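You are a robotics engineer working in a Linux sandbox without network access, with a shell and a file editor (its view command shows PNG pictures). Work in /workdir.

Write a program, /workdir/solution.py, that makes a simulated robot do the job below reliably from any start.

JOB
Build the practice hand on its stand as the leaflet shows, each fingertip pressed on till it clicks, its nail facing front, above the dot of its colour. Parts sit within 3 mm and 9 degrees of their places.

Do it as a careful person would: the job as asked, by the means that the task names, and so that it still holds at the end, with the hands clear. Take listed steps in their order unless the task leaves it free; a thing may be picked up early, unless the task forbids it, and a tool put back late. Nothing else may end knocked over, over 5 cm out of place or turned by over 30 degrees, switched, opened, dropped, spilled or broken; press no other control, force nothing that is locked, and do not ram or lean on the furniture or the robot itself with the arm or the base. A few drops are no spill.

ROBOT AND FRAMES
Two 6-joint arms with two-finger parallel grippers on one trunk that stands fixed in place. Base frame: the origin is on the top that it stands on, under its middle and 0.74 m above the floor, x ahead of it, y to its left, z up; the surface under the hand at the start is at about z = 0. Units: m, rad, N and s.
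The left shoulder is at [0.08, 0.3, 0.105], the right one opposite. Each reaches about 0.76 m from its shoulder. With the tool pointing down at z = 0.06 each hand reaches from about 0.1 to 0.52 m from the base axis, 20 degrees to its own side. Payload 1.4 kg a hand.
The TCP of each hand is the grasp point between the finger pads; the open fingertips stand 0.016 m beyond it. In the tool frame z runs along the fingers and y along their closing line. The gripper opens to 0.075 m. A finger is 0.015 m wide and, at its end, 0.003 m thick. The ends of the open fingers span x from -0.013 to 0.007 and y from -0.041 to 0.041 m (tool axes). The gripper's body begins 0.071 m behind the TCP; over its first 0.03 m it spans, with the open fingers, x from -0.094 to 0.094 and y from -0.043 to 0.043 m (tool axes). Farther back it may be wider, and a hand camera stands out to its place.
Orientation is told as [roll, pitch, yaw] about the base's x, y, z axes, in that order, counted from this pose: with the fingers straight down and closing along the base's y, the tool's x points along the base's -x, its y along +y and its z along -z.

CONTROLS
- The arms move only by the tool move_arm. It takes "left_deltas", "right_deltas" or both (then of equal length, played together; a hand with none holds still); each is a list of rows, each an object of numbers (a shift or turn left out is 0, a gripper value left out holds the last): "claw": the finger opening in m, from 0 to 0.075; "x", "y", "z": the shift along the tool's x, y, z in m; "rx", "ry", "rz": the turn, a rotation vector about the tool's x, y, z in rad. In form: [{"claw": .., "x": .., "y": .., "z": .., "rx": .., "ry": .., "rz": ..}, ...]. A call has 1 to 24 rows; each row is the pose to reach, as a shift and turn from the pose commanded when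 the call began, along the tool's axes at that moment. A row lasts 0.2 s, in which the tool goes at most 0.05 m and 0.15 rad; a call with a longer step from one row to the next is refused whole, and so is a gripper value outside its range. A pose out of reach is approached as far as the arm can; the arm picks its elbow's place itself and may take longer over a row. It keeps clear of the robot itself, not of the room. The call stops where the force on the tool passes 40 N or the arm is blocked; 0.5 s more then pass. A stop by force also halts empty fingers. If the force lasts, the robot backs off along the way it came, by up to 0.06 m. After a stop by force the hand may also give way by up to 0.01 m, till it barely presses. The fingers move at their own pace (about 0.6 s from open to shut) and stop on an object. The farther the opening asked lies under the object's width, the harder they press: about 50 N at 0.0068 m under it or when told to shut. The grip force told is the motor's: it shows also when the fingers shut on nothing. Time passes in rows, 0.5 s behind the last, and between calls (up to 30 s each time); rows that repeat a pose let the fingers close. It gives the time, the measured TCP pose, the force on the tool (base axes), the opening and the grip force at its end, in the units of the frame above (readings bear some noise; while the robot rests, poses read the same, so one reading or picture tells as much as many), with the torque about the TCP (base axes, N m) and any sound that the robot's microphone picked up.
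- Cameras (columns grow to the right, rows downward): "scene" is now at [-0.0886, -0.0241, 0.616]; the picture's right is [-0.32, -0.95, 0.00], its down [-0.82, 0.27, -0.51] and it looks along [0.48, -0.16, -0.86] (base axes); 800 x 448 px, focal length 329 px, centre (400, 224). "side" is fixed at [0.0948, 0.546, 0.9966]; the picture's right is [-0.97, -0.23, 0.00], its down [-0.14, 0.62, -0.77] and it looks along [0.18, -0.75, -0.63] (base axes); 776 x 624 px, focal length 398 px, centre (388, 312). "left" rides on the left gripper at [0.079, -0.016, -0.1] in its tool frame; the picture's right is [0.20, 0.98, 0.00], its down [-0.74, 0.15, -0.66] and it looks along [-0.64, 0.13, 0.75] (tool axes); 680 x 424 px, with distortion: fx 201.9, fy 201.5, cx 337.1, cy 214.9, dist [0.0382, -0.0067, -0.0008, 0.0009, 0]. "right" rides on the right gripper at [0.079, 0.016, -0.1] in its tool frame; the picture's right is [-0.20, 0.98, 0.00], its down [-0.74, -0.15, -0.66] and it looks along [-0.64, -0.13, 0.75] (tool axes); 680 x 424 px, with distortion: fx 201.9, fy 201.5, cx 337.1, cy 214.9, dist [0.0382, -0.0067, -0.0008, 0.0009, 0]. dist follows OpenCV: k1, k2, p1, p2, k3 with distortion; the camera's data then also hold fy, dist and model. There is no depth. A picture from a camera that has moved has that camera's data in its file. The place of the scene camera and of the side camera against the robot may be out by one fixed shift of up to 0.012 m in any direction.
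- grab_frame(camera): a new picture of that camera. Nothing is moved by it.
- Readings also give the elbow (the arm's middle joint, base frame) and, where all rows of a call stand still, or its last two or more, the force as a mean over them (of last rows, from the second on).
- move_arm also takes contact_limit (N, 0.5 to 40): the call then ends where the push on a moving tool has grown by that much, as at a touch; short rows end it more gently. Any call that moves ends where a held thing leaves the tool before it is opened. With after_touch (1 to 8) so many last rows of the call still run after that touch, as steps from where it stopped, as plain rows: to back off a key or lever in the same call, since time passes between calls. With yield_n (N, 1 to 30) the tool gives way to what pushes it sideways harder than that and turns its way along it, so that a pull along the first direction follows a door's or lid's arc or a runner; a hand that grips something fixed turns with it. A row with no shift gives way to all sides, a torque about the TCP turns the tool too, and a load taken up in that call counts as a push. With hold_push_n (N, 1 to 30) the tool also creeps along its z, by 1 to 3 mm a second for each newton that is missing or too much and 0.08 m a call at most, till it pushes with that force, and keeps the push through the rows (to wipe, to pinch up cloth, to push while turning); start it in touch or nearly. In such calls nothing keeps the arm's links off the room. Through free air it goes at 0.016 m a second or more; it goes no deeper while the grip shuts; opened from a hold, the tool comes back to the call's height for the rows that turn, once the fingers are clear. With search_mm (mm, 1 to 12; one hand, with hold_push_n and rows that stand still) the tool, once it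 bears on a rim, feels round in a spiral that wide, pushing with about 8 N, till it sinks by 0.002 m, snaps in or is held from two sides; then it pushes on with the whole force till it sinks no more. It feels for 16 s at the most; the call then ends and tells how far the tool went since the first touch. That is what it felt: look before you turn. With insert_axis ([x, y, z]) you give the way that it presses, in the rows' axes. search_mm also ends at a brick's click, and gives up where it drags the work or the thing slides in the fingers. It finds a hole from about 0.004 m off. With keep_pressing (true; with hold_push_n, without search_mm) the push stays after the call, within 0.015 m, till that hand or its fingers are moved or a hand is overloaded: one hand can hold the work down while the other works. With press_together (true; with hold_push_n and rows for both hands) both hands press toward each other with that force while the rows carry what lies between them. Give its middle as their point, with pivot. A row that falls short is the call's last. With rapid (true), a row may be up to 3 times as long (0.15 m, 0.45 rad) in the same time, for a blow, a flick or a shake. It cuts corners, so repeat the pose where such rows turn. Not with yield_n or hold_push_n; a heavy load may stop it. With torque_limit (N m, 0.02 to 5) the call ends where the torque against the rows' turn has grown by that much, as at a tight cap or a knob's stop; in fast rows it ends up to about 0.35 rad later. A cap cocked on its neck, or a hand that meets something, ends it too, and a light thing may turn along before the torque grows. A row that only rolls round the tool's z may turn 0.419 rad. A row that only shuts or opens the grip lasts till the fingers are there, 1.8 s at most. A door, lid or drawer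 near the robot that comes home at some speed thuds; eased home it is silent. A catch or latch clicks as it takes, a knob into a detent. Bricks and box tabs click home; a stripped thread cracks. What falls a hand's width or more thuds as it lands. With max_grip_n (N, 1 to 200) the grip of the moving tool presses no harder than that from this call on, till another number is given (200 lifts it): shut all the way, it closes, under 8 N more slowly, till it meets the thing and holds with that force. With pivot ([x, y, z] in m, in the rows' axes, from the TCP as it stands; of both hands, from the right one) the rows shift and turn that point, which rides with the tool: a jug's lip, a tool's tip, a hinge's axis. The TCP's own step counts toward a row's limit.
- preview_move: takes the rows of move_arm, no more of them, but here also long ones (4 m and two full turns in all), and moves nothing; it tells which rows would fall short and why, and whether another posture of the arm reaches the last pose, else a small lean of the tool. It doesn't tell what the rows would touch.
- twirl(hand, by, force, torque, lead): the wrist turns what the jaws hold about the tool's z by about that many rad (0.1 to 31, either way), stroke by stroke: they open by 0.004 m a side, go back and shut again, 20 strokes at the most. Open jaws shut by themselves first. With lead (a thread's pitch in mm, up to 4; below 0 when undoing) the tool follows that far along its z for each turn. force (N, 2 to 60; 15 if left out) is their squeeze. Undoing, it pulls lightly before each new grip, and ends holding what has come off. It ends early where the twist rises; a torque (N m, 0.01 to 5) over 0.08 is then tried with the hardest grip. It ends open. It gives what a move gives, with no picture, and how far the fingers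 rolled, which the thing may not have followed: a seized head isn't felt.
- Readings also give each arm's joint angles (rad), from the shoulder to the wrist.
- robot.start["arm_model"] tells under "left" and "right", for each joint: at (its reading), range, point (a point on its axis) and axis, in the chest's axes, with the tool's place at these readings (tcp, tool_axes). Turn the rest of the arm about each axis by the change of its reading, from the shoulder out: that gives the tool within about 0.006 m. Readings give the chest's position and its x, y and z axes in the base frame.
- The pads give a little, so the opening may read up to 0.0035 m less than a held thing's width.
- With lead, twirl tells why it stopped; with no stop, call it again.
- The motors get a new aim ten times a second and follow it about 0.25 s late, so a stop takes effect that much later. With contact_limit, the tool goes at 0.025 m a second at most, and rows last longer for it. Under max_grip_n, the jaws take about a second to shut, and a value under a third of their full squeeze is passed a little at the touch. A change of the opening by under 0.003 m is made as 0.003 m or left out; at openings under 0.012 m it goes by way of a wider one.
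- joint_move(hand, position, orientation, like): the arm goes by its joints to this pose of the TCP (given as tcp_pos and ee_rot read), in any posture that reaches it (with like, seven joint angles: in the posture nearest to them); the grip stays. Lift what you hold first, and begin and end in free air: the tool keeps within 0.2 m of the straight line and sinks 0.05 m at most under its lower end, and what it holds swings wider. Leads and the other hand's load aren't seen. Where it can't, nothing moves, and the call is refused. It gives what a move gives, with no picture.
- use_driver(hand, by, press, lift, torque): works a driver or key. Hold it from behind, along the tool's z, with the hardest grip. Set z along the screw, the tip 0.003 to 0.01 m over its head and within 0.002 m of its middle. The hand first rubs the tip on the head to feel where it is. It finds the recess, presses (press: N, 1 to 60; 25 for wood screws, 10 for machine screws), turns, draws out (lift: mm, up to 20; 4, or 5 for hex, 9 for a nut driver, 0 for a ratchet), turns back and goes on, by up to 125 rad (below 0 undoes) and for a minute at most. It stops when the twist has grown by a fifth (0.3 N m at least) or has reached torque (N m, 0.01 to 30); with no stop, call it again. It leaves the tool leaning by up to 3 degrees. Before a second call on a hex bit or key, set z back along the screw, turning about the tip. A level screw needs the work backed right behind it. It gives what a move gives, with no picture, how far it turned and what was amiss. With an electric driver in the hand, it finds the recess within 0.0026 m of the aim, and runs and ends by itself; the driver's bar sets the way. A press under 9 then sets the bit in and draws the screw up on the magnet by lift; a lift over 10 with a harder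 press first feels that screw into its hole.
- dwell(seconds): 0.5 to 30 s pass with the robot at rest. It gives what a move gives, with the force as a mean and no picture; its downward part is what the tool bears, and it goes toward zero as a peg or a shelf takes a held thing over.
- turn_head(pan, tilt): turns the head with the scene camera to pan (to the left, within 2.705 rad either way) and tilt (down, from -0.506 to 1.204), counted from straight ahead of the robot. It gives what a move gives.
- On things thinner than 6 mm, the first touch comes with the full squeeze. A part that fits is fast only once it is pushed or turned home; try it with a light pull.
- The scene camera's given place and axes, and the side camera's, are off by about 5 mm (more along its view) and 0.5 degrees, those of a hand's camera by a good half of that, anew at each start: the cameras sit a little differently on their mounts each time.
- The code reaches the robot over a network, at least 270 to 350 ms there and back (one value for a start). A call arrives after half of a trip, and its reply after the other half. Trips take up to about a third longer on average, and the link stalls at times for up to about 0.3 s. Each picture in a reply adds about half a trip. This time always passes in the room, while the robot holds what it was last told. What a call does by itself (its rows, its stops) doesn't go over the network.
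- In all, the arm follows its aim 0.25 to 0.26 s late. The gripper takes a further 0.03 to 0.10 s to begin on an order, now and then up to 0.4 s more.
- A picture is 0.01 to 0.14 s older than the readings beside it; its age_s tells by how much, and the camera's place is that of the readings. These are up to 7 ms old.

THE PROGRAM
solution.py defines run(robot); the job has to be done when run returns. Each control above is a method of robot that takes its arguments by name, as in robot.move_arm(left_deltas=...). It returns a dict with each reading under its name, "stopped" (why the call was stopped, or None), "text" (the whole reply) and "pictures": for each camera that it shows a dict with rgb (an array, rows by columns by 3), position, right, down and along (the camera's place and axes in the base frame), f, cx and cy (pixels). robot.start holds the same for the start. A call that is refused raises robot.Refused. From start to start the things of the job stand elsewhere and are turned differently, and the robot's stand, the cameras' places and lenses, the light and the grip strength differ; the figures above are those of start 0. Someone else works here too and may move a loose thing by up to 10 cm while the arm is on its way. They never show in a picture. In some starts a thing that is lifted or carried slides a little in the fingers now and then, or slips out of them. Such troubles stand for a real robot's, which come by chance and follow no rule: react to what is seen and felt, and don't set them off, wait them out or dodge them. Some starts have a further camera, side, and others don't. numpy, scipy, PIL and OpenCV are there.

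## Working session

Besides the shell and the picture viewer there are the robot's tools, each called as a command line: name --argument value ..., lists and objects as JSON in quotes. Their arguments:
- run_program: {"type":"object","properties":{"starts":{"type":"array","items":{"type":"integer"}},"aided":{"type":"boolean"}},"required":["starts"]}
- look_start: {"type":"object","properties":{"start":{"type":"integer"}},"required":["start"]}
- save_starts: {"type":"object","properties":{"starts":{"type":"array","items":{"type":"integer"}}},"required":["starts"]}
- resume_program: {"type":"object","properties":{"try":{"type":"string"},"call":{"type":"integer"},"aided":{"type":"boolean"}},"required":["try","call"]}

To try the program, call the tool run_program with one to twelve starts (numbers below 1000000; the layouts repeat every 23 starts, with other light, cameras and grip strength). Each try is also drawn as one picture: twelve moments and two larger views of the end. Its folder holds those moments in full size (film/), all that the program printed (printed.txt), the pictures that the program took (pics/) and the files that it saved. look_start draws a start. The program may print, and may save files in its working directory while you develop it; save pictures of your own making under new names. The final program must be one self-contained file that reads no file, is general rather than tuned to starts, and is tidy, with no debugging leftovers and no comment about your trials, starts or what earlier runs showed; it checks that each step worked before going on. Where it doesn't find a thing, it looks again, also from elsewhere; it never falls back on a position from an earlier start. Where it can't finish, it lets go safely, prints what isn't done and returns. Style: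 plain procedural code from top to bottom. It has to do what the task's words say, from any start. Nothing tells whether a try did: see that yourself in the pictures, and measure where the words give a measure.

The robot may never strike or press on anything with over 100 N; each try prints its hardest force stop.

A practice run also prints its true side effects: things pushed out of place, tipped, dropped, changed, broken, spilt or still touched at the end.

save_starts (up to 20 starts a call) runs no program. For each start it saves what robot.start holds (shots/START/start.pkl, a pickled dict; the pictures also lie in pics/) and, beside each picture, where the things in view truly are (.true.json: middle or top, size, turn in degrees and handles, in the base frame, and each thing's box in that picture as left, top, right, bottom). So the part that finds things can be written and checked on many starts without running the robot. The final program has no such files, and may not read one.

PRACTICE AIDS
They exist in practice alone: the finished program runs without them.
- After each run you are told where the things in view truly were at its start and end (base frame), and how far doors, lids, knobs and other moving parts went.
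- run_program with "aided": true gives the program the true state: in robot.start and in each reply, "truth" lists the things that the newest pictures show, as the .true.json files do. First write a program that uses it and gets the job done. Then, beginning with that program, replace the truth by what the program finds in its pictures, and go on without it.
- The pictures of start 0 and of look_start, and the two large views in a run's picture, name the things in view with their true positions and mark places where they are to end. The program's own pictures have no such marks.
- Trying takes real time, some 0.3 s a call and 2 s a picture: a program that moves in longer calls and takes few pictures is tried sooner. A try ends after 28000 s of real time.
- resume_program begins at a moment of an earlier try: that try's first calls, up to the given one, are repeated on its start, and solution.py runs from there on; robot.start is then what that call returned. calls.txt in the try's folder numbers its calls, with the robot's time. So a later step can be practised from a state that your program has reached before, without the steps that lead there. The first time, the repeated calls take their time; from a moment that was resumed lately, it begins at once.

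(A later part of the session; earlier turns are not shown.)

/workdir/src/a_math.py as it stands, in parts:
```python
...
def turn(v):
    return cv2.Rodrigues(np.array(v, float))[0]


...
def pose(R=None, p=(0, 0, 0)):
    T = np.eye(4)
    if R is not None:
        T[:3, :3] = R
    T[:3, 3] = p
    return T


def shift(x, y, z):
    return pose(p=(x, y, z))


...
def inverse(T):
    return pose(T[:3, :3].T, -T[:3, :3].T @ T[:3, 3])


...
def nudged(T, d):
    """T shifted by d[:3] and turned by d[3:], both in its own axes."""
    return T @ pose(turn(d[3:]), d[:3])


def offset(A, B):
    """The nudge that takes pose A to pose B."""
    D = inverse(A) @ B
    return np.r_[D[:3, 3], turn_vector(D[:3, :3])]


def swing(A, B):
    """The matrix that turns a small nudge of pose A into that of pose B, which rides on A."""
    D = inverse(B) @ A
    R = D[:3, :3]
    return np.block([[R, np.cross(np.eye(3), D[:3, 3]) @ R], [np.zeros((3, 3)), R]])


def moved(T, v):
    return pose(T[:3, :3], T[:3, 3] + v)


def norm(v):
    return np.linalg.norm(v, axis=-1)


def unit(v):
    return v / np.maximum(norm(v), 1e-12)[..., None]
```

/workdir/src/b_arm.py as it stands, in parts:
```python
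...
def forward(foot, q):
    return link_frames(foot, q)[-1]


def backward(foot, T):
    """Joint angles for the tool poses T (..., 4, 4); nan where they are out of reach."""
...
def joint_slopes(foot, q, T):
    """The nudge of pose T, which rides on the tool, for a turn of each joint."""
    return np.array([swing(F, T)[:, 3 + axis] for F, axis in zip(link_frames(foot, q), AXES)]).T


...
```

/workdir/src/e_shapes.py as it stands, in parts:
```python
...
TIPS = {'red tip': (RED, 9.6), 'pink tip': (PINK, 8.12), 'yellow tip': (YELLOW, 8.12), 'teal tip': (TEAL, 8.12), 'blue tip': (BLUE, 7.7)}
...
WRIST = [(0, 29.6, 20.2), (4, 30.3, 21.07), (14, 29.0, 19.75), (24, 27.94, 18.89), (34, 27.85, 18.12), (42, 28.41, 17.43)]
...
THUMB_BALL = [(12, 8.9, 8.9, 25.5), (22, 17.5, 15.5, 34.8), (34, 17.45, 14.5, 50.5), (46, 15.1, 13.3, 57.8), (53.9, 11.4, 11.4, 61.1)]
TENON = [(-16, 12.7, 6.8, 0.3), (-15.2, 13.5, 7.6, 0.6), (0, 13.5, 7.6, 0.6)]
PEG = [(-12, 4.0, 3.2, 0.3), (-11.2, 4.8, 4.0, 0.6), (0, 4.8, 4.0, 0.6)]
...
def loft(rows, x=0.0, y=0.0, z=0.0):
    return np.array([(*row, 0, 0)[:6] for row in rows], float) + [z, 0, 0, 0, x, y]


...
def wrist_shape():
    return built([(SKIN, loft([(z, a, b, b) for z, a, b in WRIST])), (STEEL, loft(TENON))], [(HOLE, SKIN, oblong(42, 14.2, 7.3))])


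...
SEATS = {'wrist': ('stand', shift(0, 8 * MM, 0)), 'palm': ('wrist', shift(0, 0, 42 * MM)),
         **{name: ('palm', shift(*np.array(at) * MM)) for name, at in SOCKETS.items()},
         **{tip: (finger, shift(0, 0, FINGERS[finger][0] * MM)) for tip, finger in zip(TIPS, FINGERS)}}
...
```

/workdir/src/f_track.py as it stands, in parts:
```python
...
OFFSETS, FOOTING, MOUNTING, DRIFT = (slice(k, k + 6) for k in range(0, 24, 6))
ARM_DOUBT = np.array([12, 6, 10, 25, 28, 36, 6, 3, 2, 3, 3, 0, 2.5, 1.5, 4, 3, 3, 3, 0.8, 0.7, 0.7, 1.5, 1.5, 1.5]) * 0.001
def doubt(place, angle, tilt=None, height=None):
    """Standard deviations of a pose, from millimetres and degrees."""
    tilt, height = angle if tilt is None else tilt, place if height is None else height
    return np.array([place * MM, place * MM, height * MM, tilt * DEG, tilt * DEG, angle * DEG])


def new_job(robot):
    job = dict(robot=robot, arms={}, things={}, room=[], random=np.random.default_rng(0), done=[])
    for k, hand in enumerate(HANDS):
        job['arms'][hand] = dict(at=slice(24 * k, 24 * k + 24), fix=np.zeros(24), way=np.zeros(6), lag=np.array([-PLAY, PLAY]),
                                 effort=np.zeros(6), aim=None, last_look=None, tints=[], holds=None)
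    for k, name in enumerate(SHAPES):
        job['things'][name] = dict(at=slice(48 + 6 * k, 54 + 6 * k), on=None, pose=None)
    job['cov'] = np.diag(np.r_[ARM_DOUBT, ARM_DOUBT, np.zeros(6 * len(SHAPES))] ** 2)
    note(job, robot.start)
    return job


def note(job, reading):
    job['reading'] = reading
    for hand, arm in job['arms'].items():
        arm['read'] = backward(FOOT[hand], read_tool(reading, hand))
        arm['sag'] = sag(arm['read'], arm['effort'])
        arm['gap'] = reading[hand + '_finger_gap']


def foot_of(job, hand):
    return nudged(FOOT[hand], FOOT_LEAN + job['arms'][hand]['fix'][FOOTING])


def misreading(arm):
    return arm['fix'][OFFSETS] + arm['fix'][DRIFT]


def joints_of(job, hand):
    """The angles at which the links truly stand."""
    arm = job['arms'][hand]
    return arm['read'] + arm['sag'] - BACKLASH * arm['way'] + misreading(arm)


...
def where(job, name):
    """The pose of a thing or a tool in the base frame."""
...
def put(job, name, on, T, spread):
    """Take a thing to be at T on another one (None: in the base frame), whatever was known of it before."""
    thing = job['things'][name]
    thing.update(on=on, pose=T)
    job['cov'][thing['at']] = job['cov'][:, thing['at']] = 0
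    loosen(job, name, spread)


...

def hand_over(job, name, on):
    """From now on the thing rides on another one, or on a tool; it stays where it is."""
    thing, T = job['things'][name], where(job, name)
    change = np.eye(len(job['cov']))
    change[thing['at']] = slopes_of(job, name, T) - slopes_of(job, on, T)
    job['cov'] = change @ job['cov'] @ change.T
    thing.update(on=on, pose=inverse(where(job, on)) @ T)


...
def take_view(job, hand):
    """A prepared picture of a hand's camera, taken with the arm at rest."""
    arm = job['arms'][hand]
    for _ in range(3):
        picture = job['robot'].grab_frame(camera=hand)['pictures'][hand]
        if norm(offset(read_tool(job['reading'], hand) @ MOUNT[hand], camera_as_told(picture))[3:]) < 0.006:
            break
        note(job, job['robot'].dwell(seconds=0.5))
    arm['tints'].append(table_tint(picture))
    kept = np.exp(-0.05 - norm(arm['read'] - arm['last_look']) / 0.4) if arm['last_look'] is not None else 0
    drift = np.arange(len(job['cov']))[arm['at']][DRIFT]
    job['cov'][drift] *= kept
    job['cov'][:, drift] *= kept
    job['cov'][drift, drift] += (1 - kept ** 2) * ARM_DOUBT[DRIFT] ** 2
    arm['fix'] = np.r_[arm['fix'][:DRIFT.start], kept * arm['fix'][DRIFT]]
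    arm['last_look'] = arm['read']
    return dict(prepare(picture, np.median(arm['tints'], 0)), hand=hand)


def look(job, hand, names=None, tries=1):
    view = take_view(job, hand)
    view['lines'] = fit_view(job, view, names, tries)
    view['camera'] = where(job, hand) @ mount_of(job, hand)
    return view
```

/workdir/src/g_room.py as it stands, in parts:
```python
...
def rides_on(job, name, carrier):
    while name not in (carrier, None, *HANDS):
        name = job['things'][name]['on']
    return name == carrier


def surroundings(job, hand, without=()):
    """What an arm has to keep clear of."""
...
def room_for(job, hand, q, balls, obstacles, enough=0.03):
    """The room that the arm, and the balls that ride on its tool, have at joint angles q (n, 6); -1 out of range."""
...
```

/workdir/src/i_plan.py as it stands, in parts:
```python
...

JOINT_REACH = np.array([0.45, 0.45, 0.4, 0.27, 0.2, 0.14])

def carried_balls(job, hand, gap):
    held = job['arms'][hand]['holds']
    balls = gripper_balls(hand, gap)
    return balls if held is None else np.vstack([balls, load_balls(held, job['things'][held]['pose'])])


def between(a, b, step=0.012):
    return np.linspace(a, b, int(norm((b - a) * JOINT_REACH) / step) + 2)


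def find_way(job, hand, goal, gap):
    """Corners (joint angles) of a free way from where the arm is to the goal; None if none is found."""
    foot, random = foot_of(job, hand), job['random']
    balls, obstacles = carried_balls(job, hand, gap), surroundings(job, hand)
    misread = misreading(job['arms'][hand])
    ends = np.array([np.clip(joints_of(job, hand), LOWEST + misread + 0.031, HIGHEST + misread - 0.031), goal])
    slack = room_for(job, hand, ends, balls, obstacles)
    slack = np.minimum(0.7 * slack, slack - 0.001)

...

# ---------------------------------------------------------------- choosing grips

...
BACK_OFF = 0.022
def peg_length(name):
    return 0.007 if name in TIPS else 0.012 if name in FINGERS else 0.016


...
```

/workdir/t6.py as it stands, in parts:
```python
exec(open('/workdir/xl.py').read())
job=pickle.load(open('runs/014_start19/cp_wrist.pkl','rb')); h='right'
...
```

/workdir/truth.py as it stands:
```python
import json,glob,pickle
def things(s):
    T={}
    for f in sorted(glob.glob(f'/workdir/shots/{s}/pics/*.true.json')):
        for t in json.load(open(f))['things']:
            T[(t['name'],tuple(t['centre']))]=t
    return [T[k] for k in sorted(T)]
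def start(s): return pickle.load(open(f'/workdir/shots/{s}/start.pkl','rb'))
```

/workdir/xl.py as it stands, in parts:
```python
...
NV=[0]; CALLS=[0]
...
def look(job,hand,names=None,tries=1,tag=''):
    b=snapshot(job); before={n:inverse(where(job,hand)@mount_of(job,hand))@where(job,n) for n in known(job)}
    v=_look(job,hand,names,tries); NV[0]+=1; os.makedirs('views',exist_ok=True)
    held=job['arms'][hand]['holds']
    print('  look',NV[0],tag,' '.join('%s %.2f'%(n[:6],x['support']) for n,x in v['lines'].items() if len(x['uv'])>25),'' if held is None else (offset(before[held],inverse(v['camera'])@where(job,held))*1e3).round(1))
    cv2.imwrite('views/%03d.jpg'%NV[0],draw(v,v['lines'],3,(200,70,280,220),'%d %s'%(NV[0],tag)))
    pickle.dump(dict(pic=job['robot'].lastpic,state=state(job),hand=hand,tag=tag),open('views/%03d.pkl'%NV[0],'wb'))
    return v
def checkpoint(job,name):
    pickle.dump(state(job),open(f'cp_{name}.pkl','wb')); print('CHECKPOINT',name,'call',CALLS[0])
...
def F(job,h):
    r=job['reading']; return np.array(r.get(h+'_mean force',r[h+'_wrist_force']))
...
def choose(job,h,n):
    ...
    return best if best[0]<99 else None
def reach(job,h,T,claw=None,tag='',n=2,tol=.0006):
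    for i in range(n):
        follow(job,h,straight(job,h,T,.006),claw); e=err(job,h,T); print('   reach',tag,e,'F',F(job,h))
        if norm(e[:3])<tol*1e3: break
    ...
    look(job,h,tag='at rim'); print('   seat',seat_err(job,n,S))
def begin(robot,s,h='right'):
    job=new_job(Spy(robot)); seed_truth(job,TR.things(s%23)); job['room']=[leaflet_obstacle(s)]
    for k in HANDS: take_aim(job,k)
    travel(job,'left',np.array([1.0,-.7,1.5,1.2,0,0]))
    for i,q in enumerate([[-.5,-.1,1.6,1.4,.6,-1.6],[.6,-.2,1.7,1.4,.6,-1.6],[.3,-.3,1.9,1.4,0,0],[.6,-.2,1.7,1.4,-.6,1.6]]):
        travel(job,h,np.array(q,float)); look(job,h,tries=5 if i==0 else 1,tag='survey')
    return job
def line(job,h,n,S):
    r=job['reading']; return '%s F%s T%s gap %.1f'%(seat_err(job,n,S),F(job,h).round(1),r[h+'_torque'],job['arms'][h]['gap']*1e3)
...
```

View /workdir/v/t.jpg

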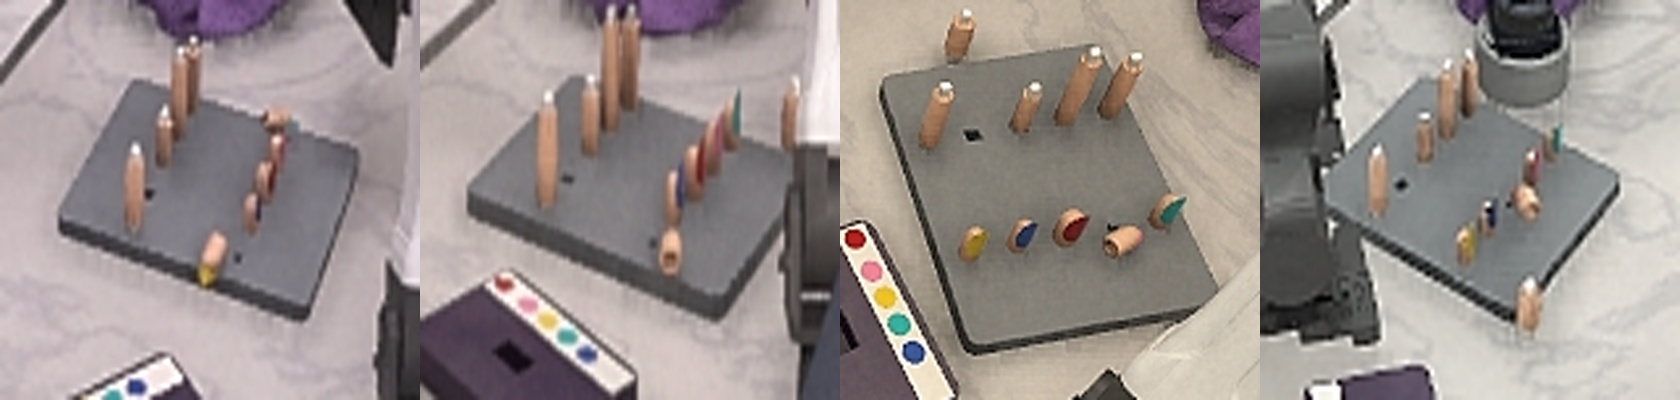

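```bash
cd /workdir; cat > src/h_move.py <<'E'


# ---------------------------------------------------------------- moving
# A joint stays behind its aim by its friction, so each aim is set ahead by the lag last seen in that direction.

PLAY = np.array([8, 19, 18, 21, 21, 13]) * 0.001
STICKING = 0.0025
ROW_KEYS = ('x', 'y', 'z', 'rx', 'ry', 'rz')
JOINT_SETS = [np.flatnonzero(k >> np.arange(6) & 1) for k in range(64)]


def require(condition, trouble):
    if not condition:
        raise RuntimeError(trouble)


def take_aim(job, hand):
    """Set the arm's aim to where the arm is, so that it is known again."""
    reading, arm = job['reading'], job['arms'][hand]
    arm.update(aim=arm['read'], effort=np.zeros(6))
    note(job, job['robot'].joint_move(hand=hand, position=list(reading[hand + '_tcp_pos']), orientation=list(reading[hand + '_ee_rot'])))


def send(job, hand, aims, claw=None, stride=1.0, **options):
    """Take the arm's aim through these joint angles, with rows added where a step is too long for one."""
    arm, steps = job['arms'][hand], []
    require(np.isfinite(aims).all(), 'a pose is out of reach')
    aims = [arm['aim'], *np.clip(aims, LOWEST + 0.004, HIGHEST - 0.004)]
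    for a, b in zip(aims, aims[1:]):
        step = offset(forward(FOOT[hand], a), forward(FOOT[hand], b))
        count = int(max(norm(step[:3]) / 0.042, norm(step[3:]) / 0.13, abs(b - a).max() / 0.25) / stride) + 1
        steps += list(np.linspace(a, b, count + 1)[1:])
    for k in range(0, len(steps), 24):
        now = forward(FOOT[hand], arm['aim'])
        rows = [dict(zip(ROW_KEYS, offset(now, T).tolist())) for T in forward(FOOT[hand], np.array(steps[k:k + 24]))]
        rows = rows if claw is None else [dict(row, claw=float(np.clip(claw, 0, 0.075))) for row in rows]
        note(job, job['robot'].move_arm(**{hand + '_deltas': rows}, **options))
        arm['aim'], stopped = steps[k:k + 24][-1], job['reading']['stopped']
        job['clicks'] += 'click' in job['reading']['text']
        if stopped:
            take_aim(job, hand)
        require(not stopped, f'the move was stopped ({stopped})')


def lag_of(arm, way):
    """The lead that joints need to go their way (1 or -1), or to rest midway (0)."""
    return arm['lag'].mean(0) + way * np.diff(arm['lag'], axis=0)[0] / 2


def follow(job, hand, path, claw=None, stride=1.0):
    """Take the links through these angles and leave them at rest."""
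    arm, path = job['arms'][hand], np.array(path)
    require(np.isfinite(path).all(), 'a pose is out of reach')
    last, going, way, aims = joints_of(job, hand), np.zeros(6), arm['way'], []
    for q, read in zip(path, path - misreading(arm) - sag(path)):
        moving = (abs(q - last) > 0.0008) | (np.sign(q - last) == going)
        going, last = np.where(moving, np.sign(q - last), going), np.where(moving, q, last)
        way = np.where(going == 0, way, going)
        aims.append(read + BACKLASH * way + lag_of(arm, going))
    wanted = aims[-1] - lag_of(arm, going)
    arm.update(way=way, effort=np.zeros(6))
    send(job, hand, aims + aims[-1:] * 2 + [wanted + lag_of(arm, 0)], claw, stride)
    short = np.clip(wanted - arm['read'], -0.008, 0.008)
    arm['lag'] += 0.4 * short * np.array([going < 0, going > 0])
    arm['lag'] = np.clip(arm['lag'], PLAY * [[-2.0], [0.1]], PLAY * [[-0.1], [2.0]])


def straight(job, hand, T, step=0.006):
    """Joint angles that take the tool from where it is to T in a straight line."""
    now = where(job, hand)
    way, about = T[:3, 3] - now[:3, 3], offset(now, T)[3:]
    count = int(max(norm(way) / step, norm(about) / (6 * step))) + 1
    return backward(foot_of(job, hand), np.array([pose(now[:3, :3] @ turn(about * t), now[:3, 3] + way * t) for t in np.arange(1, count + 1) / count]))


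def trim(job, hand, riding, goal, allowed, times=4):
    """Bring a pose that rides on the tool to the goal by turning few joints, since each one stops a little off."""
    for _ in range(times):
        q, T = joints_of(job, hand), where(job, hand) @ riding
        error, slopes = offset(T, goal) / allowed, joint_slopes(foot_of(job, hand), q, T) / allowed[:, None]
        best, least = np.zeros(6), error @ error - 1
        for joints in JOINT_SETS[1:]:
            change = np.zeros(6)
            change[joints] = np.linalg.lstsq(slopes[:, joints], error, rcond=None)[0]
            left = norm(error - slopes @ change) ** 2 + ((0.7 * STICKING * slopes[:, joints]) ** 2).sum() + (norm(change) / 0.05) ** 2
            if left < least:
                best, least = change, left
        if not best.any():
            return
        follow(job, hand, [q + best])


def bear(job, hand, riding, steps):
    """Push with a point that rides on the tool: each step is a pose for it and a force and torque in its axes."""
    arm, foot, aims = job['arms'][hand], foot_of(job, hand), []
    for T, wrench in steps:
        q, above = backward(foot, np.array([T, T @ shift(0, 0, 0.004)]) @ inverse(riding))
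        require(np.isfinite([q, above]).all(), 'a pose is out of reach')
        arm.update(effort=joint_slopes(foot, q, T).T @ wrench, way=np.sign(q - above))
        aims.append(q - misreading(arm) - sag(q, arm['effort']) + BACKLASH * arm['way'] + lag_of(arm, np.clip((q - above) / 0.003, -1, 1)) + arm['effort'] / STIFFNESS)
    send(job, hand, aims)


def relax(job, hand):
    """Stop pushing, and leave the links where they are."""
    arm = job['arms'][hand]
    read = arm['read'] + arm['sag'] - sag(arm['read'])
    arm['effort'] = np.zeros(6)
    send(job, hand, [read + lag_of(arm, 0)] * 2)
E
python3 - <<'E'
s=open('/workdir/src/i_plan.py').read()
a=s.index('def find_way'); b=s.index('# ---------------------------------------------------------------- choosing grips')
new='''def way_out(job, hand, q, gap):
    """The straight way (joint angles, from q on) that leads best from a tight spot into free air."""
    foot, balls, obstacles = foot_of(job, hand), carried_balls(job, hand, gap), surroundings(job, hand)
    T, steps = forward(foot, q), np.arange(0, 0.125, 0.007)
    inward = unit((foot[:3, 3] - T[:3, 3]) * [1, 1, 0])
    best, most = q[None], -np.inf
    for way in (-T[:3, 2], EZ - T[:3, 2], EZ, EZ + inward, EZ - inward, EZ - T[:3, 2] - T[:3, 0], EZ - T[:3, 2] + T[:3, 0]):
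        chain = backward(foot, np.array([moved(T, d * unit(way)) for d in steps]))
        room = room_for(job, hand, chain, balls, obstacles, FREE)
        worst = np.minimum.accumulate(room)
        gain = np.where(worst >= min(0.5 * room[0], room[0] - 0.001), room + 3 * (worst - room[0]) - 0.04 * steps, -np.inf)
        if gain.max() > most + 0.002:
            best, most = chain[:gain.argmax() + 1], gain.max()
        if most > FREE - 0.004:
            break
    return best


def find_way(job, hand, start, goal, gap):
    """Corners (joint angles) of a free way from start to goal; None if none is found."""
    foot, random = foot_of(job, hand), job['random']
    balls, obstacles = carried_balls(job, hand, gap), surroundings(job, hand)
    misread = misreading(job['arms'][hand])
    ends = np.clip([start, goal], LOWEST + misread + 0.031, HIGHEST + misread - 0.031)
    slack = room_for(job, hand, ends, balls, obstacles)
    slack = np.minimum(0.7 * slack, slack - 0.001)

    def is_free(q):
        need = (slack + 0.12 * norm((q[:, None] - ends) * JOINT_REACH)).min(1)
        return room_for(job, hand, q, balls, obstacles) >= np.minimum(need, 0.027)

    if is_free(between(*ends)).all():
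        return list(ends)
    nodes = [backward(foot, np.array([moved(T, d * way) for T in forward(foot, ends) for way in (EZ, -T[:3, 2]) for d in (0.03, 0.06, 0.12)]))]
    for count in (150, 500):
        share = random.uniform(-0.3, 1.3, (count, 1)).clip(0, 1)
        nodes.append(ends[0] + share * (goal - ends[0]) + random.uniform(0.15, 1, (count, 1)) * random.normal([0, -0.2, -0.2, -0.2, 0, 0], 0.45, (count, 6)))
        q = np.vstack(nodes)
        q = q[~np.isnan(q).any(1)]
        q = np.vstack([ends, q[is_free(q)]])
        length, checked = norm((q[:, None] - q) * JOINT_REACH) ** 1.2 + 0.04, set()
        for _ in range(count):
            cost, before = dijkstra(length, indices=0, return_predecessors=True)
            if np.isinf(cost[1]):
                break
            chain = [1]
            while chain[0] != 0:
                chain.insert(0, before[chain[0]])
            for a, b in zip(chain, chain[1:]):
                if (a, b) not in checked and not is_free(between(q[a], q[b])).all():
                    length[a, b] = length[b, a] = 0
                    break
                checked.add((a, b))
            else:
                return list(q[chain])
    return None


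def get_clear(job, hand):
    """Leave a tight spot."""
    chain = way_out(job, hand, joints_of(job, hand), job['arms'][hand]['gap'])
    if len(chain) > 1:
        follow(job, hand, chain[1:])


def travel(job, hand, goal, claw=None):
    """Take the arm to the goal (joint angles) through free air."""
    get_clear(job, hand)
    corners = find_way(job, hand, joints_of(job, hand), goal, max(job['arms'][hand]['gap'], claw or 0))
    require(corners is not None, 'there is no free way')
    follow(job, hand, [q for a, b in zip(corners, corners[1:]) for q in [*between(a, b, 0.045)[1:], b]], claw)


'''
s=s[:a]+new+s[b:]
s=s.replace("JOINT_REACH = np","FREE = 0.022\nJOINT_REACH = np",1)
open('/workdir/src/i_plan.py','w').write(s)
s=open('/workdir/src/f_track.py').read()
s=s.replace("done=[])","clicks=0)")
s=s.replace("thing.update(on=on, pose=T)\n","thing.update(on=on, pose=T, seat=T, play=spread)\n")
s=s.replace('''def hand_over(''','''def fade(job, at, kept, spread):
    """Keep only a share of what is known of some unknowns; the rest of their spread comes anew."""
    job['cov'][at] *= kept
    job['cov'][:, at] *= kept
    job['cov'][at, at] += np.diag((1 - kept ** 2) * spread ** 2)


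def shake(job, name, kept=0.8):
    """A touch may have moved a part within the play of its socket, and also all that it stands on."""
    while name in SEATS and job['things'][name]['seat'] is not None:
        thing = job['things'][name]
        thing['pose'] = nudged(thing['seat'], kept * offset(thing['seat'], thing['pose']))
        fade(job, thing['at'], kept, thing['play'])
        name = thing['on']


def hand_over(''')
s=s.replace("thing.update(on=on, pose=inverse(where(job, on)) @ T)","thing.update(on=on, pose=inverse(where(job, on)) @ T, seat=None)")
s=s.replace('''    drift = np.arange(len(job['cov']))[arm['at']][DRIFT]
    job['cov'][drift] *= kept
    job['cov'][:, drift] *= kept
    job['cov'][drift, drift] += (1 - kept ** 2) * ARM_DOUBT[DRIFT] ** 2
''','''    fade(job, slice(arm['at'].start + DRIFT.start, arm['at'].stop), kept, ARM_DOUBT[DRIFT])
''')
open('/workdir/src/f_track.py','w').write(s)
s=open('/workdir/src/e_shapes.py').read()
s=s.replace("TENON = [(-16, 12.7, 6.8, 0.3), (-15.2, 13.5, 7.6, 0.6), (0, 13.5, 7.6, 0.6)]","WRIST_TENON = [(-16, 13.2, 8.2, 0.3), (-15.2, 14, 9, 0.6), (0, 14, 9, 0.6)]\nPALM_TENON = [(-16, 12.2, 5.2, 0.3), (-15.2, 13, 6, 0.6), (0, 13, 6, 0.6)]")
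s=s.replace("for z, a, b in WRIST])), (STEEL, loft(TENON))","for z, a, b in WRIST])), (STEEL, loft(WRIST_TENON))").replace("loft(TENON)","loft(PALM_TENON)")
open('/workdir/src/e_shapes.py','w').write(s)
E
cat > src/k_hands.py <<'E'


# ---------------------------------------------------------------- taking a part and putting it in its place

IN_SOCKET = doubt(0.3, 1.5, tilt=0.9, height=0.25)


def in_tool_axes(job, hand, name, spread):
    """Let a held part have moved in the jaws, by a spread given along the tool's axes at the TCP."""
    at, change = job['things'][name]['at'], swing(where(job, hand), where(job, name))
    job['cov'][at, at] += change @ np.diag(spread ** 2) @ change.T


def grasp(job, hand, name, grip):
    """Close the jaws on a part and lift it out of its socket."""
    arm, claw = job['arms'][hand], min(grip['width'] + 2 * grip['slack'], 0.075)

    def tool(back):
        return where(job, name) @ grip['tool'] @ shift(0, 0, -back)

    travel(job, hand, way_out(job, hand, backward(foot_of(job, hand), tool(BACK_OFF)), claw)[-1], claw)
    look(job, hand)
    follow(job, hand, straight(job, hand, tool(BACK_OFF), 0.008))
    look(job, hand)
    trim(job, hand, np.eye(4), tool(BACK_OFF), np.array([1.5, 0.7, 3, 25, 25, 25]) * MM, 2)
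    follow(job, hand, straight(job, hand, tool(0)))
    look(job, hand)
    trim(job, hand, np.eye(4), tool(0), np.array([0.9, 0.6, 1.2, 15, 20, 20]) * MM, 3)
    send(job, hand, [arm['aim']], claw=0, max_grip_n=7)
    send(job, hand, [arm['aim']] * 2, claw=0, max_grip_n=200)
    require(abs(arm['gap'] - grip['width']) < 0.005, 'the jaws did not close on it')
    hand_over(job, name, hand)
    arm['holds'] = name
    in_tool_axes(job, hand, name, np.array([0.4, 1.0, 0.4, 25, 15, 25]) * MM)
    look(job, hand)
    up = peg_length(name) + 0.008
    follow(job, hand, straight(job, hand, moved(where(job, hand), up * EZ), 0.003))
    in_tool_axes(job, hand, name, np.array([0.3, 0.3, 0.3, 10, 15, 10]) * MM)
    look(job, hand)


def lead_of(name):
    """The pose of the end with which a part goes on or in, in the part's axes."""
    return shift(0, 0, 0 if name in TIPS else -peg_length(name))


def misfit(job, name, on, seat):
    """How far a part's leading end is from where it ends up, in the seat's axes."""
    return offset(where(job, on) @ seat @ lead_of(name), where(job, name) @ lead_of(name))


def land(job, hand, name, on, seat, aside):
    """Hover over a socket and lower the part into its mouth by the shoulder alone, which leaves the other joints still."""
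    depth, foot = peg_length(name), foot_of(job, hand)
    for height in (0.003, 0.002):
        look(job, hand)
        goal = where(job, on) @ seat @ lead_of(name) @ shift(*aside, depth + height)
        sinking = joint_slopes(foot, joints_of(job, hand), goal)[:, 1]
        sinking = sinking / -sinking[2]
        riding = job['things'][name]['pose'] @ lead_of(name)
        trim(job, hand, riding, nudged(goal, -height * sinking * [1, 1, 0, 1, 1, 1]), np.array([0.35, 0.35, 1.0, 12, 12, 20]) * MM)
    q = joints_of(job, hand)
    turn_by = (misfit(job, name, on, seat)[2] - depth + 0.004) / -joint_slopes(foot, q, goal)[2, 1]
    follow(job, hand, [q + np.eye(6)[1] * turn_by * share for share in (0.5, 1)])


def push(job, hand, name, on, seat, steps):
    """Push a held part along its seat's axis: each step is a height, a downward force, two sideways forces and a twist."""
    end = where(job, on) @ seat @ lead_of(name)
    bear(job, hand, job['things'][name]['pose'] @ lead_of(name),
         [(end @ shift(0, 0, height), np.array([x, y, -down, 0, 0, twist])) for height, down, x, y, twist in steps])
    return misfit(job, name, on, seat)


def slide_home(job, hand, name, on, seat):
    """Ease a part from the mouth of its socket down to its seat, wiggling where it catches; gives the height left."""
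    now, wiggles = misfit(job, name, on, seat), [1.5, 2.5, 3.5, 5]
    while now[2] > 0.0012 and norm(now[:2]) < 0.004:
        before, low = now[2], max(now[2] - 0.005, -0.002)
        now = push(job, hand, name, on, seat, [((before + low) / 2, 1, 0, 0, 0)] + [(low, 2, 0, 0, 0)] * 2)
        if now[2] > max(0.0012, before - 0.0012):
            if not wiggles:
                break
            force, low = wiggles.pop(0), now[2] - 0.003
            rounds = np.repeat([0, 180, 90, 270, 45, 225, 135, 315], 2) * DEG
            now = push(job, hand, name, on, seat, [(low, 3, force * np.cos(t), force * np.sin(t), 0.1 * force * np.sin(2 * t + 1)) for t in rounds] + [(low, 3, 0, 0, 0)] * 2)
    return now[2]


def insert(job, hand, name, on, seat):
    """Put the held part on its seat."""
    depth = peg_length(name)

    def tool(height):
        return where(job, on) @ seat @ shift(0, 0, height) @ inverse(job['things'][name]['pose'])

    travel(job, hand, way_out(job, hand, backward(foot_of(job, hand), tool(depth + 0.008)), job['arms'][hand]['gap'])[-1])
    in_tool_axes(job, hand, name, np.array([0.2, 0.1, 0.2, 4, 6, 4]) * MM)
    look(job, hand)
    for attempt in range(12):
        follow(job, hand, straight(job, hand, tool(depth + 0.005)))
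        aside = 0.0006 * np.sqrt(max(attempt - 1, 0)) * np.array([np.cos(2.4 * attempt), np.sin(2.4 * attempt)])
        land(job, hand, name, on, seat, aside)
        if misfit(job, name, on, seat)[2] < depth - 0.0015 and slide_home(job, hand, name, on, seat) < 0.0012:
            return
        relax(job, hand)
        shake(job, on)
    require(False, 'it does not go in')


def let_go(job, hand, name, on, seat, grip):
    """Open the jaws and back away."""
    arm = job['arms'][hand]
    relax(job, hand)
    send(job, hand, [arm['aim']] * 2, claw=max(grip['width'], arm['gap']) + 2 * grip['leeway'])
    arm['holds'] = None
    put(job, name, on, seat, IN_SOCKET)
    shake(job, on)
    follow(job, hand, straight(job, hand, where(job, hand) @ shift(0, 0, -BACK_OFF), 0.005))
    look(job, hand)
E
python3 - <<'E'
s=open('/workdir/xl.py').read()
a=s.index('def reach('); b=s.index('def begin(')
s=s[:a]+s[b:]; s=s[:s.index('def line(')]
s=s.replace("travel(job,h,np.array(q,float)); look(","attempt(travel,job,h,np.array(q,float)); look(")
s+='''
def attempt(f,*a):
    try: f(*a); return True
    except RuntimeError as e: print('   TROUBLE',f.__name__,e); return False
ORDER=['wrist','palm','thumb','little finger','ring finger','index finger','long finger','red tip','blue tip','teal tip','pink tip','yellow tip']
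def start_of(robot): return int(os.getcwd().split('start')[-1])
def wrap(name,after):
    f=globals()[name]
    def g(*a,**k):
        c=CALLS[0]; r=f(*a,**k); after(r,CALLS[0]-c,*a,**k); return r
    g.__name__=name; globals()[name]=g
def mm(v): return ' '.join('%.1f'%(x*1e3) for x in v)
def FT(job,h): return 'F '+' '.join('%.0f'%x for x in F(job,h))+' gap %.1f'%(job['arms'][h]['gap']*1e3)
wrap('trim',lambda r,c,job,h,rid,goal,*a:print('    trim',c,mm(offset(goal,where(job,h)@rid))))
wrap('land',lambda r,c,job,h,n,on,S,aside:print('   land',mm(aside),':',mm(misfit(job,n,on,S)-np.eye(6)[2]*peg_length(n)),FT(job,h)))
wrap('push',lambda r,c,job,h,n,on,S,st:print('   push','wiggle %g'%st[0][2] if len(st)>8 else '%.1f %gN'%(st[-1][0]*1e3,st[-1][1]),':',mm(r),FT(job,h)))
wrap('let_go',lambda r,c,job,h,n,on,S,g:print('  RESULT',n,mm(offset(S,job['things'][n]['pose'])),'call',CALLS[0]))
'''
s=s.replace("""    print('  look',NV[0],tag,' '.join('%s %.2f'%(n[:6],x['support']) for n,x in v['lines'].items() if len(x['uv'])>25),'' if held is None else (offset(before[held],inverse(v['camera'])@where(job,held))*1e3).round(1))""",
"""    tag=tag or sys._getframe(1).f_code.co_name
    print('  look',NV[0],tag,' '.join('%s %.0f'%(n[:3]+n[5:6].strip(),100*x['support']) for n,x in v['lines'].items() if len(x['uv'])>25),'' if held is None else '| '+mm(offset(before[held],inverse(v['camera'])@where(job,held))))""")
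open('/workdir/xl.py','w').write(s)
E
cat > solution.py <<'E'
exec(open('/workdir/xl.py').read())
def run(robot):
    s=start_of(robot); h='right'; job=begin(robot,s); arm=job['arms'][h]
    for n in ORDER:
        if job['things'][n]['pose'] is None or not rides_on(job,SEATS[n][0],'stand'): print('skip',n); continue
        r=choose(job,h,n)
        if r is None: continue
        c,G,w,S=r; grip=dict(tool=G,width=w,slack=.005,leeway=.002); on=SEATS[n][0]
        grasp(job,h,n,grip); job['cur']=(n,on,S,grip); checkpoint(job,n.split()[0]+'_held')
        if n in TIPS:
            if not attempt(insert,job,h,n,on,S): return
            for f in(6,10,14,18,22,26): push(job,h,n,on,S,[(misfit(job,n,on,S)[2]-.002,f,0,0,0)]*3)
        else: insert(job,h,n,on,S)
        let_go(job,h,n,on,S,grip); checkpoint(job,n.split()[0])
    print('end')
E
```

```text
(no output)
```

run_program --starts '[2,19]'

```text
start 2: the program crashed; ended at 807 s after 410 calls; force stops 0; side effects: ph middle is still touched; picture: runs/018_start2/film.png
truly, at the start (base frame, m): hand stand middle [0.395, -0.277, 0.012], turned 116.0 degrees; practice little finger middle [0.12, -0.127, 0.033], turned 135.0 degrees; wrist piece middle [0.685, -0.43, 0.033], turned 138.0 degrees; palm piece middle [0.614, -0.507, 0.055], turned 138.0 degrees; practice finger middle [0.175, -0.182, 0.041], turned 135.0 degrees; practice long finger middle [0.093, -0.1, 0.047], turned 135.0 degrees; practice finger middle [0.065, -0.072, 0.041], turned 135.0 degrees; practice thumb middle [0.018, -0.141, 0.027], turned 97.0 degrees; blue fingertip middle [0.219, -0.084, 0.034], turned 135.0 degrees; teal fingertip middle [0.136, -0.001, 0.034], turned 135.0 degrees; yellow fingertip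 middle [0.246, -0.111, 0.034], turned 135.0 degrees; pink fingertip middle [0.164, -0.029, 0.034], turned 135.0 degrees; red fingertip middle [0.191, -0.056, 0.034], turned 135.0 degrees; practice hand leaflet middle [0.283, -0.591, 0.133], turned 143.0 degrees; palm holder middle [0.648, -0.47, 0.01], turned 138.0 degrees; finger holder middle [0.156, -0.092, 0.012], turned 135.0 degrees
truly, at the end (base frame, m): hand stand middle [0.395, -0.277, 0.012], turned 116.0 degrees; practice little finger middle [0.403, -0.31, 0.163], turned -63.0 degrees; wrist piece middle [0.388, -0.28, 0.037], turned 116.0 degrees; palm piece middle [0.382, -0.269, 0.097], turned 117.0 degrees; practice finger middle [0.373, -0.251, 0.171], turned 117.0 degrees; practice long finger middle [0.383, -0.266, 0.191], turned -63.0 degrees; practice finger middle [0.393, -0.291, 0.171], turned 117.0 degrees; practice thumb middle [0.361, -0.226, 0.129], turned 117.0 degrees; blue fingertip middle [0.219, -0.084, 0.034], turned 135.0 degrees; teal fingertip middle [0.136, -0.001, 0.034], turned 135.0 degrees; yellow fingertip middle [0.246, -0.111, 0.034], turned 135.0 degrees; pink fingertip middle [0.164, -0.029, 0.034], turned 135.0 degrees; red fingertip middle [0.191, -0.056, 0.034], turned 135.0 degrees; finger holder middle [0.156, -0.092, 0.012], turned 135.0 degrees; practice hand leaflet middle [0.283, -0.591, 0.133], turned 143.0 degrees; palm holder middle [0.648, -0.47, 0.01], turned 138.0 degrees
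: 0.6 3.3 7.2 32.9 -1.8 -2.1 F 1 1 3 gap 15.2
   push 2.2 2N : 0.0 3.5 7.0 32.9 -2.8 -0.7 F 2 1 5 gap 15.2
   push wiggle 3.5 : 0.5 -12.5 4.5 -13.1 -3.0 -10.3 F -0 0 2 gap 15.2
  look 83 land sta 92 palh 94 pal 70 thu 59 ind 41 lonf 49 | 0.0 -0.0 0.0 -0.6 -0.6 -0.6
    trim 1 -0.3 0.0 0.7 -12.1 5.8 -1.7
  look 84 land sta 98 palh 98 pal 72 thu 54 ind 1 | 0.0 -0.0 0.0 0.0 -1.1 0.2
    trim 4 0.0 -0.2 1.0 -5.4 4.8 -11.5
   land -1.6 0.6 : -1.1 1.2 -4.4 -23.3 7.0 -12.4 F 2 1 0 gap 15.2
   push 2.6 2N : -0.9 1.7 6.9 24.8 -4.0 -8.8 F 4 3 8 gap 15.2
   push wiggle 1.5 : -0.6 3.7 6.9 30.3 -3.8 0.5 F -2 -1 -1 gap 15.2
   push 1.9 2N : -0.6 3.7 6.7 30.6 -2.7 -0.6 F 1 2 4 gap 15.2
   push wiggle 2.5 : 1.7 8.1 6.9 49.2 -5.0 -7.2 F -1 -0 0 gap 15.2
  look 85 land sta 95 palh 96 pal 72 thu 53 ind 52 | -0.1 -0.0 0.0 -0.0 0.5 -1.1
    trim 4 -0.1 -1.0 1.3 -0.6 13.7 -16.5
  look 86 land sta 98 palh 96 wri 78 pal 75 thu 59 ind 43 lonf 44 | 0.1 0.1 -0.0 1.3 -2.1 3.1
    trim 1 0.1 0.3 -0.3 0.2 10.8 -24.2
   land 0.8 -1.6 : 1.0 -0.7 -4.3 -12.7 14.4 -24.7 F -3 -1 -3 gap 15.2
   push 2.7 2N : 1.1 0.0 7.1 22.5 2.5 -13.6 F 4 4 10 gap 15.2
   push wiggle 1.5 : 1.3 0.2 7.1 21.6 1.3 -8.0 F -1 -0 2 gap 15.2
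   push 2.1 2N : 1.1 0.4 7.1 22.3 0.4 -9.1 F 3 2 6 gap 15.2
   push wiggle 2.5 : 1.5 1.5 7.0 27.3 -2.6 -9.5 F 1 -0 4 gap 15.2
   push 2.0 2N : 1.4 1.5 6.9 26.8 -1.6 -9.2 F 2 0 5 gap 15.2
   push wiggle 3.5 : 3.4 -3.2 6.4 16.3 -13.1 -16.5 F -0 1 3 gap 15.2
  look 87 land sta 96 palh 96 pal 72 thu 52 ind 52 lonf 44 | -0.0 -0.0 0.0 -0.0 0.4 -0.7
    trim 2 -0.4 0.1 0.2 -9.1 11.0 -11.9
  look 88 land sta 96 palh 94 pal 69 thu 50 ind 49 | 0.0 0.0 -0.0 0.2 0.1 -0.3
    trim 1 -0.2 -0.1 1.0 -8.8 7.9 -8.8
   land 0.6 1.8 : 0.7 2.7 -4.8 -27.8 10.6 -9.2 F -3 -2 -3 gap 15.2
   push 2.2 2N : 1.0 2.7 6.7 22.1 -1.3 -10.7 F 4 2 8 gap 15.2
   push wiggle 1.5 : 1.6 3.9 6.8 28.4 -1.9 -6.9 F 0 0 4 gap 15.2
Traceback (most recent call last):
  File "solution.py", line 13, in run
    else: insert(job,h,n,on,S)
          ~~~~~~^^^^^^^^^^^^^^
  File "/workdir/src/k_hands.py", line 108, in insert
    require(False, 'it does not go in')
    ~~~~~~~^^^^^^^^^^^^^^^^^^^^^^^^^^^^
  File "/workdir/src/h_move.py", line 14, in require
    raise RuntimeError(trouble)
RuntimeError: it does not go in

start 19: the program ran to its end; ended at 992 s after 535 calls; force stops 0; side effects: none; picture: runs/018_start19/film.png
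truly, at the start (base frame, m): hand stand middle [0.269, -0.214, 0.012], turned 143.0 degrees; practice little finger middle [0.355, -0.475, 0.033], turned -90.0 degrees; wrist piece middle [0.178, 0.144, 0.033], turned -98.0 degrees; palm piece middle [0.282, 0.128, 0.055], turned -98.0 degrees; practice finger middle [0.355, -0.397, 0.041], turned -90.0 degrees; practice long finger middle [0.355, -0.514, 0.047], turned -90.0 degrees; practice finger middle [0.355, -0.553, 0.041], turned -90.0 degrees; practice thumb middle [0.441, -0.42, 0.027], turned 160.0 degrees; blue fingertip middle [0.255, -0.436, 0.034], turned -90.0 degrees; yellow fingertip middle [0.255, -0.397, 0.034], turned -90.0 degrees; pink fingertip middle [0.255, -0.514, 0.034], turned -90.0 degrees; red fingertip middle [0.255, -0.475, 0.034], turned -90.0 degrees; finger holder middle [0.305, -0.475, 0.012], turned -90.0 degrees; palm holder middle [0.233, 0.136, 0.01], turned -98.0 degrees; practice hand leaflet middle [0.513, 0.013, 0.133], turned -93.0 degrees; purple t-shirt middle [0.449, -0.806, 0.046], its own corners (two of the hem, then the upper outer ends) [[0.547, -0.849, 0.002], [0.515, -0.83, 0.002], [0.545, -0.767, 0.031], [0.544, -0.78, 0.004]], the middle of its top edge [0.39, -0.785, 0.079], 12% lying open
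truly, at the end (base frame, m): hand stand middle [0.269, -0.214, 0.012], turned 143.0 degrees; practice little finger middle [0.291, -0.24, 0.163], turned -36.0 degrees; wrist piece middle [0.264, -0.22, 0.037], turned 143.0 degrees; palm piece middle [0.254, -0.213, 0.097], turned 144.0 degrees; practice finger middle [0.238, -0.201, 0.171], turned -37.0 degrees; practice long finger middle [0.255, -0.214, 0.177], turned -36.0 degrees; practice finger middle [0.273, -0.227, 0.171], turned -37.0 degrees; practice thumb middle [0.215, -0.185, 0.129], turned 144.0 degrees; blue fingertip middle [0.29, -0.241, 0.2], turned -35.0 degrees; teal fingertip middle [0.255, -0.553, 0.034], turned -90.0 degrees; yellow fingertip middle [0.254, -0.214, 0.229], turned -29.0 degrees; pink fingertip middle [0.237, -0.201, 0.216], turned -28.0 degrees; red fingertip middle [0.255, -0.475, 0.034], turned -90.0 degrees; finger holder middle [0.305, -0.475, 0.012], turned -90.0 degrees; practice hand leaflet middle [0.513, 0.013, 0.133], turned -93.0 degrees; palm holder middle [0.233, 0.136, 0.01], turned -98.0 degrees
80 pal 65 thu 59 redi 83 pint 44 yelw 82 blut 22 
  RESULT pink tip -0.1 -0.0 -0.1 18.0 1.2 21.2 call 483
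CHECKPOINT pink call 483
grip yellow tip cost 2.10 z15 t35 p30 0.0155
  look 112 grasp finr 94 redi 73 yelw 75 
  look 113 grasp sta 88 finr 96 yelw 72 
    trim 0 0.4 0.1 0.3 1.4 5.4 -3.3
  look 114 grasp finr 92 yelw 70 
    trim 0 -0.6 0.4 0.4 2.2 0.2 0.4
  look 115 grasp finr 95 yelw 67 | 0.1 0.2 0.4 -19.1 -11.4 22.3
  look 116 grasp finr 95 redi 66 yelw 69 | 0.0 -0.2 0.2 -9.4 1.2 18.9
CHECKPOINT yellow_held call 496
  look 117 insert finr 98 pal 70 redi 75 pint 70 yelw 66 blut 29 | -0.0 -0.0 -0.1 -4.7 3.6 15.3
  look 118 land sta 98 finr 96 pal 73 redi 82 pint 56 yelw 68 blut 20 | 0.1 0.0 -0.1 -3.7 0.1 11.3
    trim 2 0.5 -0.1 0.3 1.3 4.1 -2.4
  look 119 land sta 92 finr 95 pal 80 redi 79 pint 60 yelw 68 blut 18 | 0.1 -0.0 -0.0 -4.2 -0.6 7.7
    trim 4 0.3 0.5 0.1 2.5 6.2 -1.8
   land 0.0 0.0 : 0.9 3.0 -2.7 -11.8 9.1 -4.3 F 0 1 -2 gap 14.7
   push -0.7 2N : 0.7 3.9 4.3 28.6 -6.6 -0.8 F 0 2 9 gap 14.7
   push wiggle 1.5 : 2.9 2.0 3.8 26.5 -13.6 -9.0 F -0 3 7 gap 14.7
   push -1.2 2N : 3.3 3.8 3.8 33.4 -14.4 -8.0 F 0 2 9 gap 14.7
   push wiggle 2.5 : 4.8 0.3 3.8 21.9 -26.2 -7.7 F -0 -0 7 gap 14.5
  look 120 land sta 98 finr 96 pal 79 lite 76 redi 78 pint 63 yelw 66 blut 17 | 0.1 0.0 -0.0 -1.7 -0.3 6.9
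    trim 2 -0.2 0.2 -0.6 3.1 11.2 9.8
  look 121 land sta 95 finr 97 pal 74 redi 80 pint 61 yelw 59 blut 16 | 0.1 0.0 -0.0 -1.9 -2.1 6.7
    trim 0 -0.3 -0.1 0.6 4.7 6.7 18.2
   land -0.0 0.0 : 0.4 2.5 -3.3 -15.6 12.1 18.4 F -1 -1 0 gap 14.5
   push -1.3 2N : 0.8 3.8 3.6 27.3 -7.3 14.9 F 1 0 8 gap 14.5
   push wiggle 1.5 : 2.8 2.7 3.7 26.4 -13.1 3.9 F -1 1 6 gap 14.5
   push -1.3 2N : 2.3 3.1 3.6 27.5 -13.9 5.0 F 2 0 7 gap 14.5
   push wiggle 2.5 : 3.6 -0.7 1.4 9.8 -16.6 -7.7 F -0 0 4 gap 14.5
   push -2.0 2N : 3.7 1.0 1.2 14.1 -17.3 -6.4 F 0 1 7 gap 14.5
   push -0.8 6N : 4.2 0.4 0.4 9.7 -18.2 -7.8 F 1 1 7 gap 14.5
   push -1.6 10N : 5.0 1.4 0.2 15.9 -24.3 -8.6 F 1 1 12 gap 14.5
   push -1.8 14N : 5.2 0.8 -2.3 -1.3 -22.3 -8.2 F 1 1 14 gap 14.5
   push -4.3 18N : 5.2 0.1 -4.4 -2.3 -26.0 -8.8 F 1 1 18 gap 14.5
   ! call 530 move_arm None ['heard: snap']
   push -6.4 22N : 5.7 -1.1 -7.2 -9.2 -24.8 -11.6 F 0 3 23 gap 14.5
   push -9.2 26N : 6.0 -1.8 -7.2 -2.1 -29.4 -10.8 F -0 3 29 gap 14.5
  look 122 let_go sta 87 finr 95 pal 77 thu 34 redi 79 pint 69 yelw 35 blut 18 
  RESULT yellow tip -0.1 0.0 -0.1 4.5 -1.7 24.9 call 535
CHECKPOINT yellow call 535
end
```

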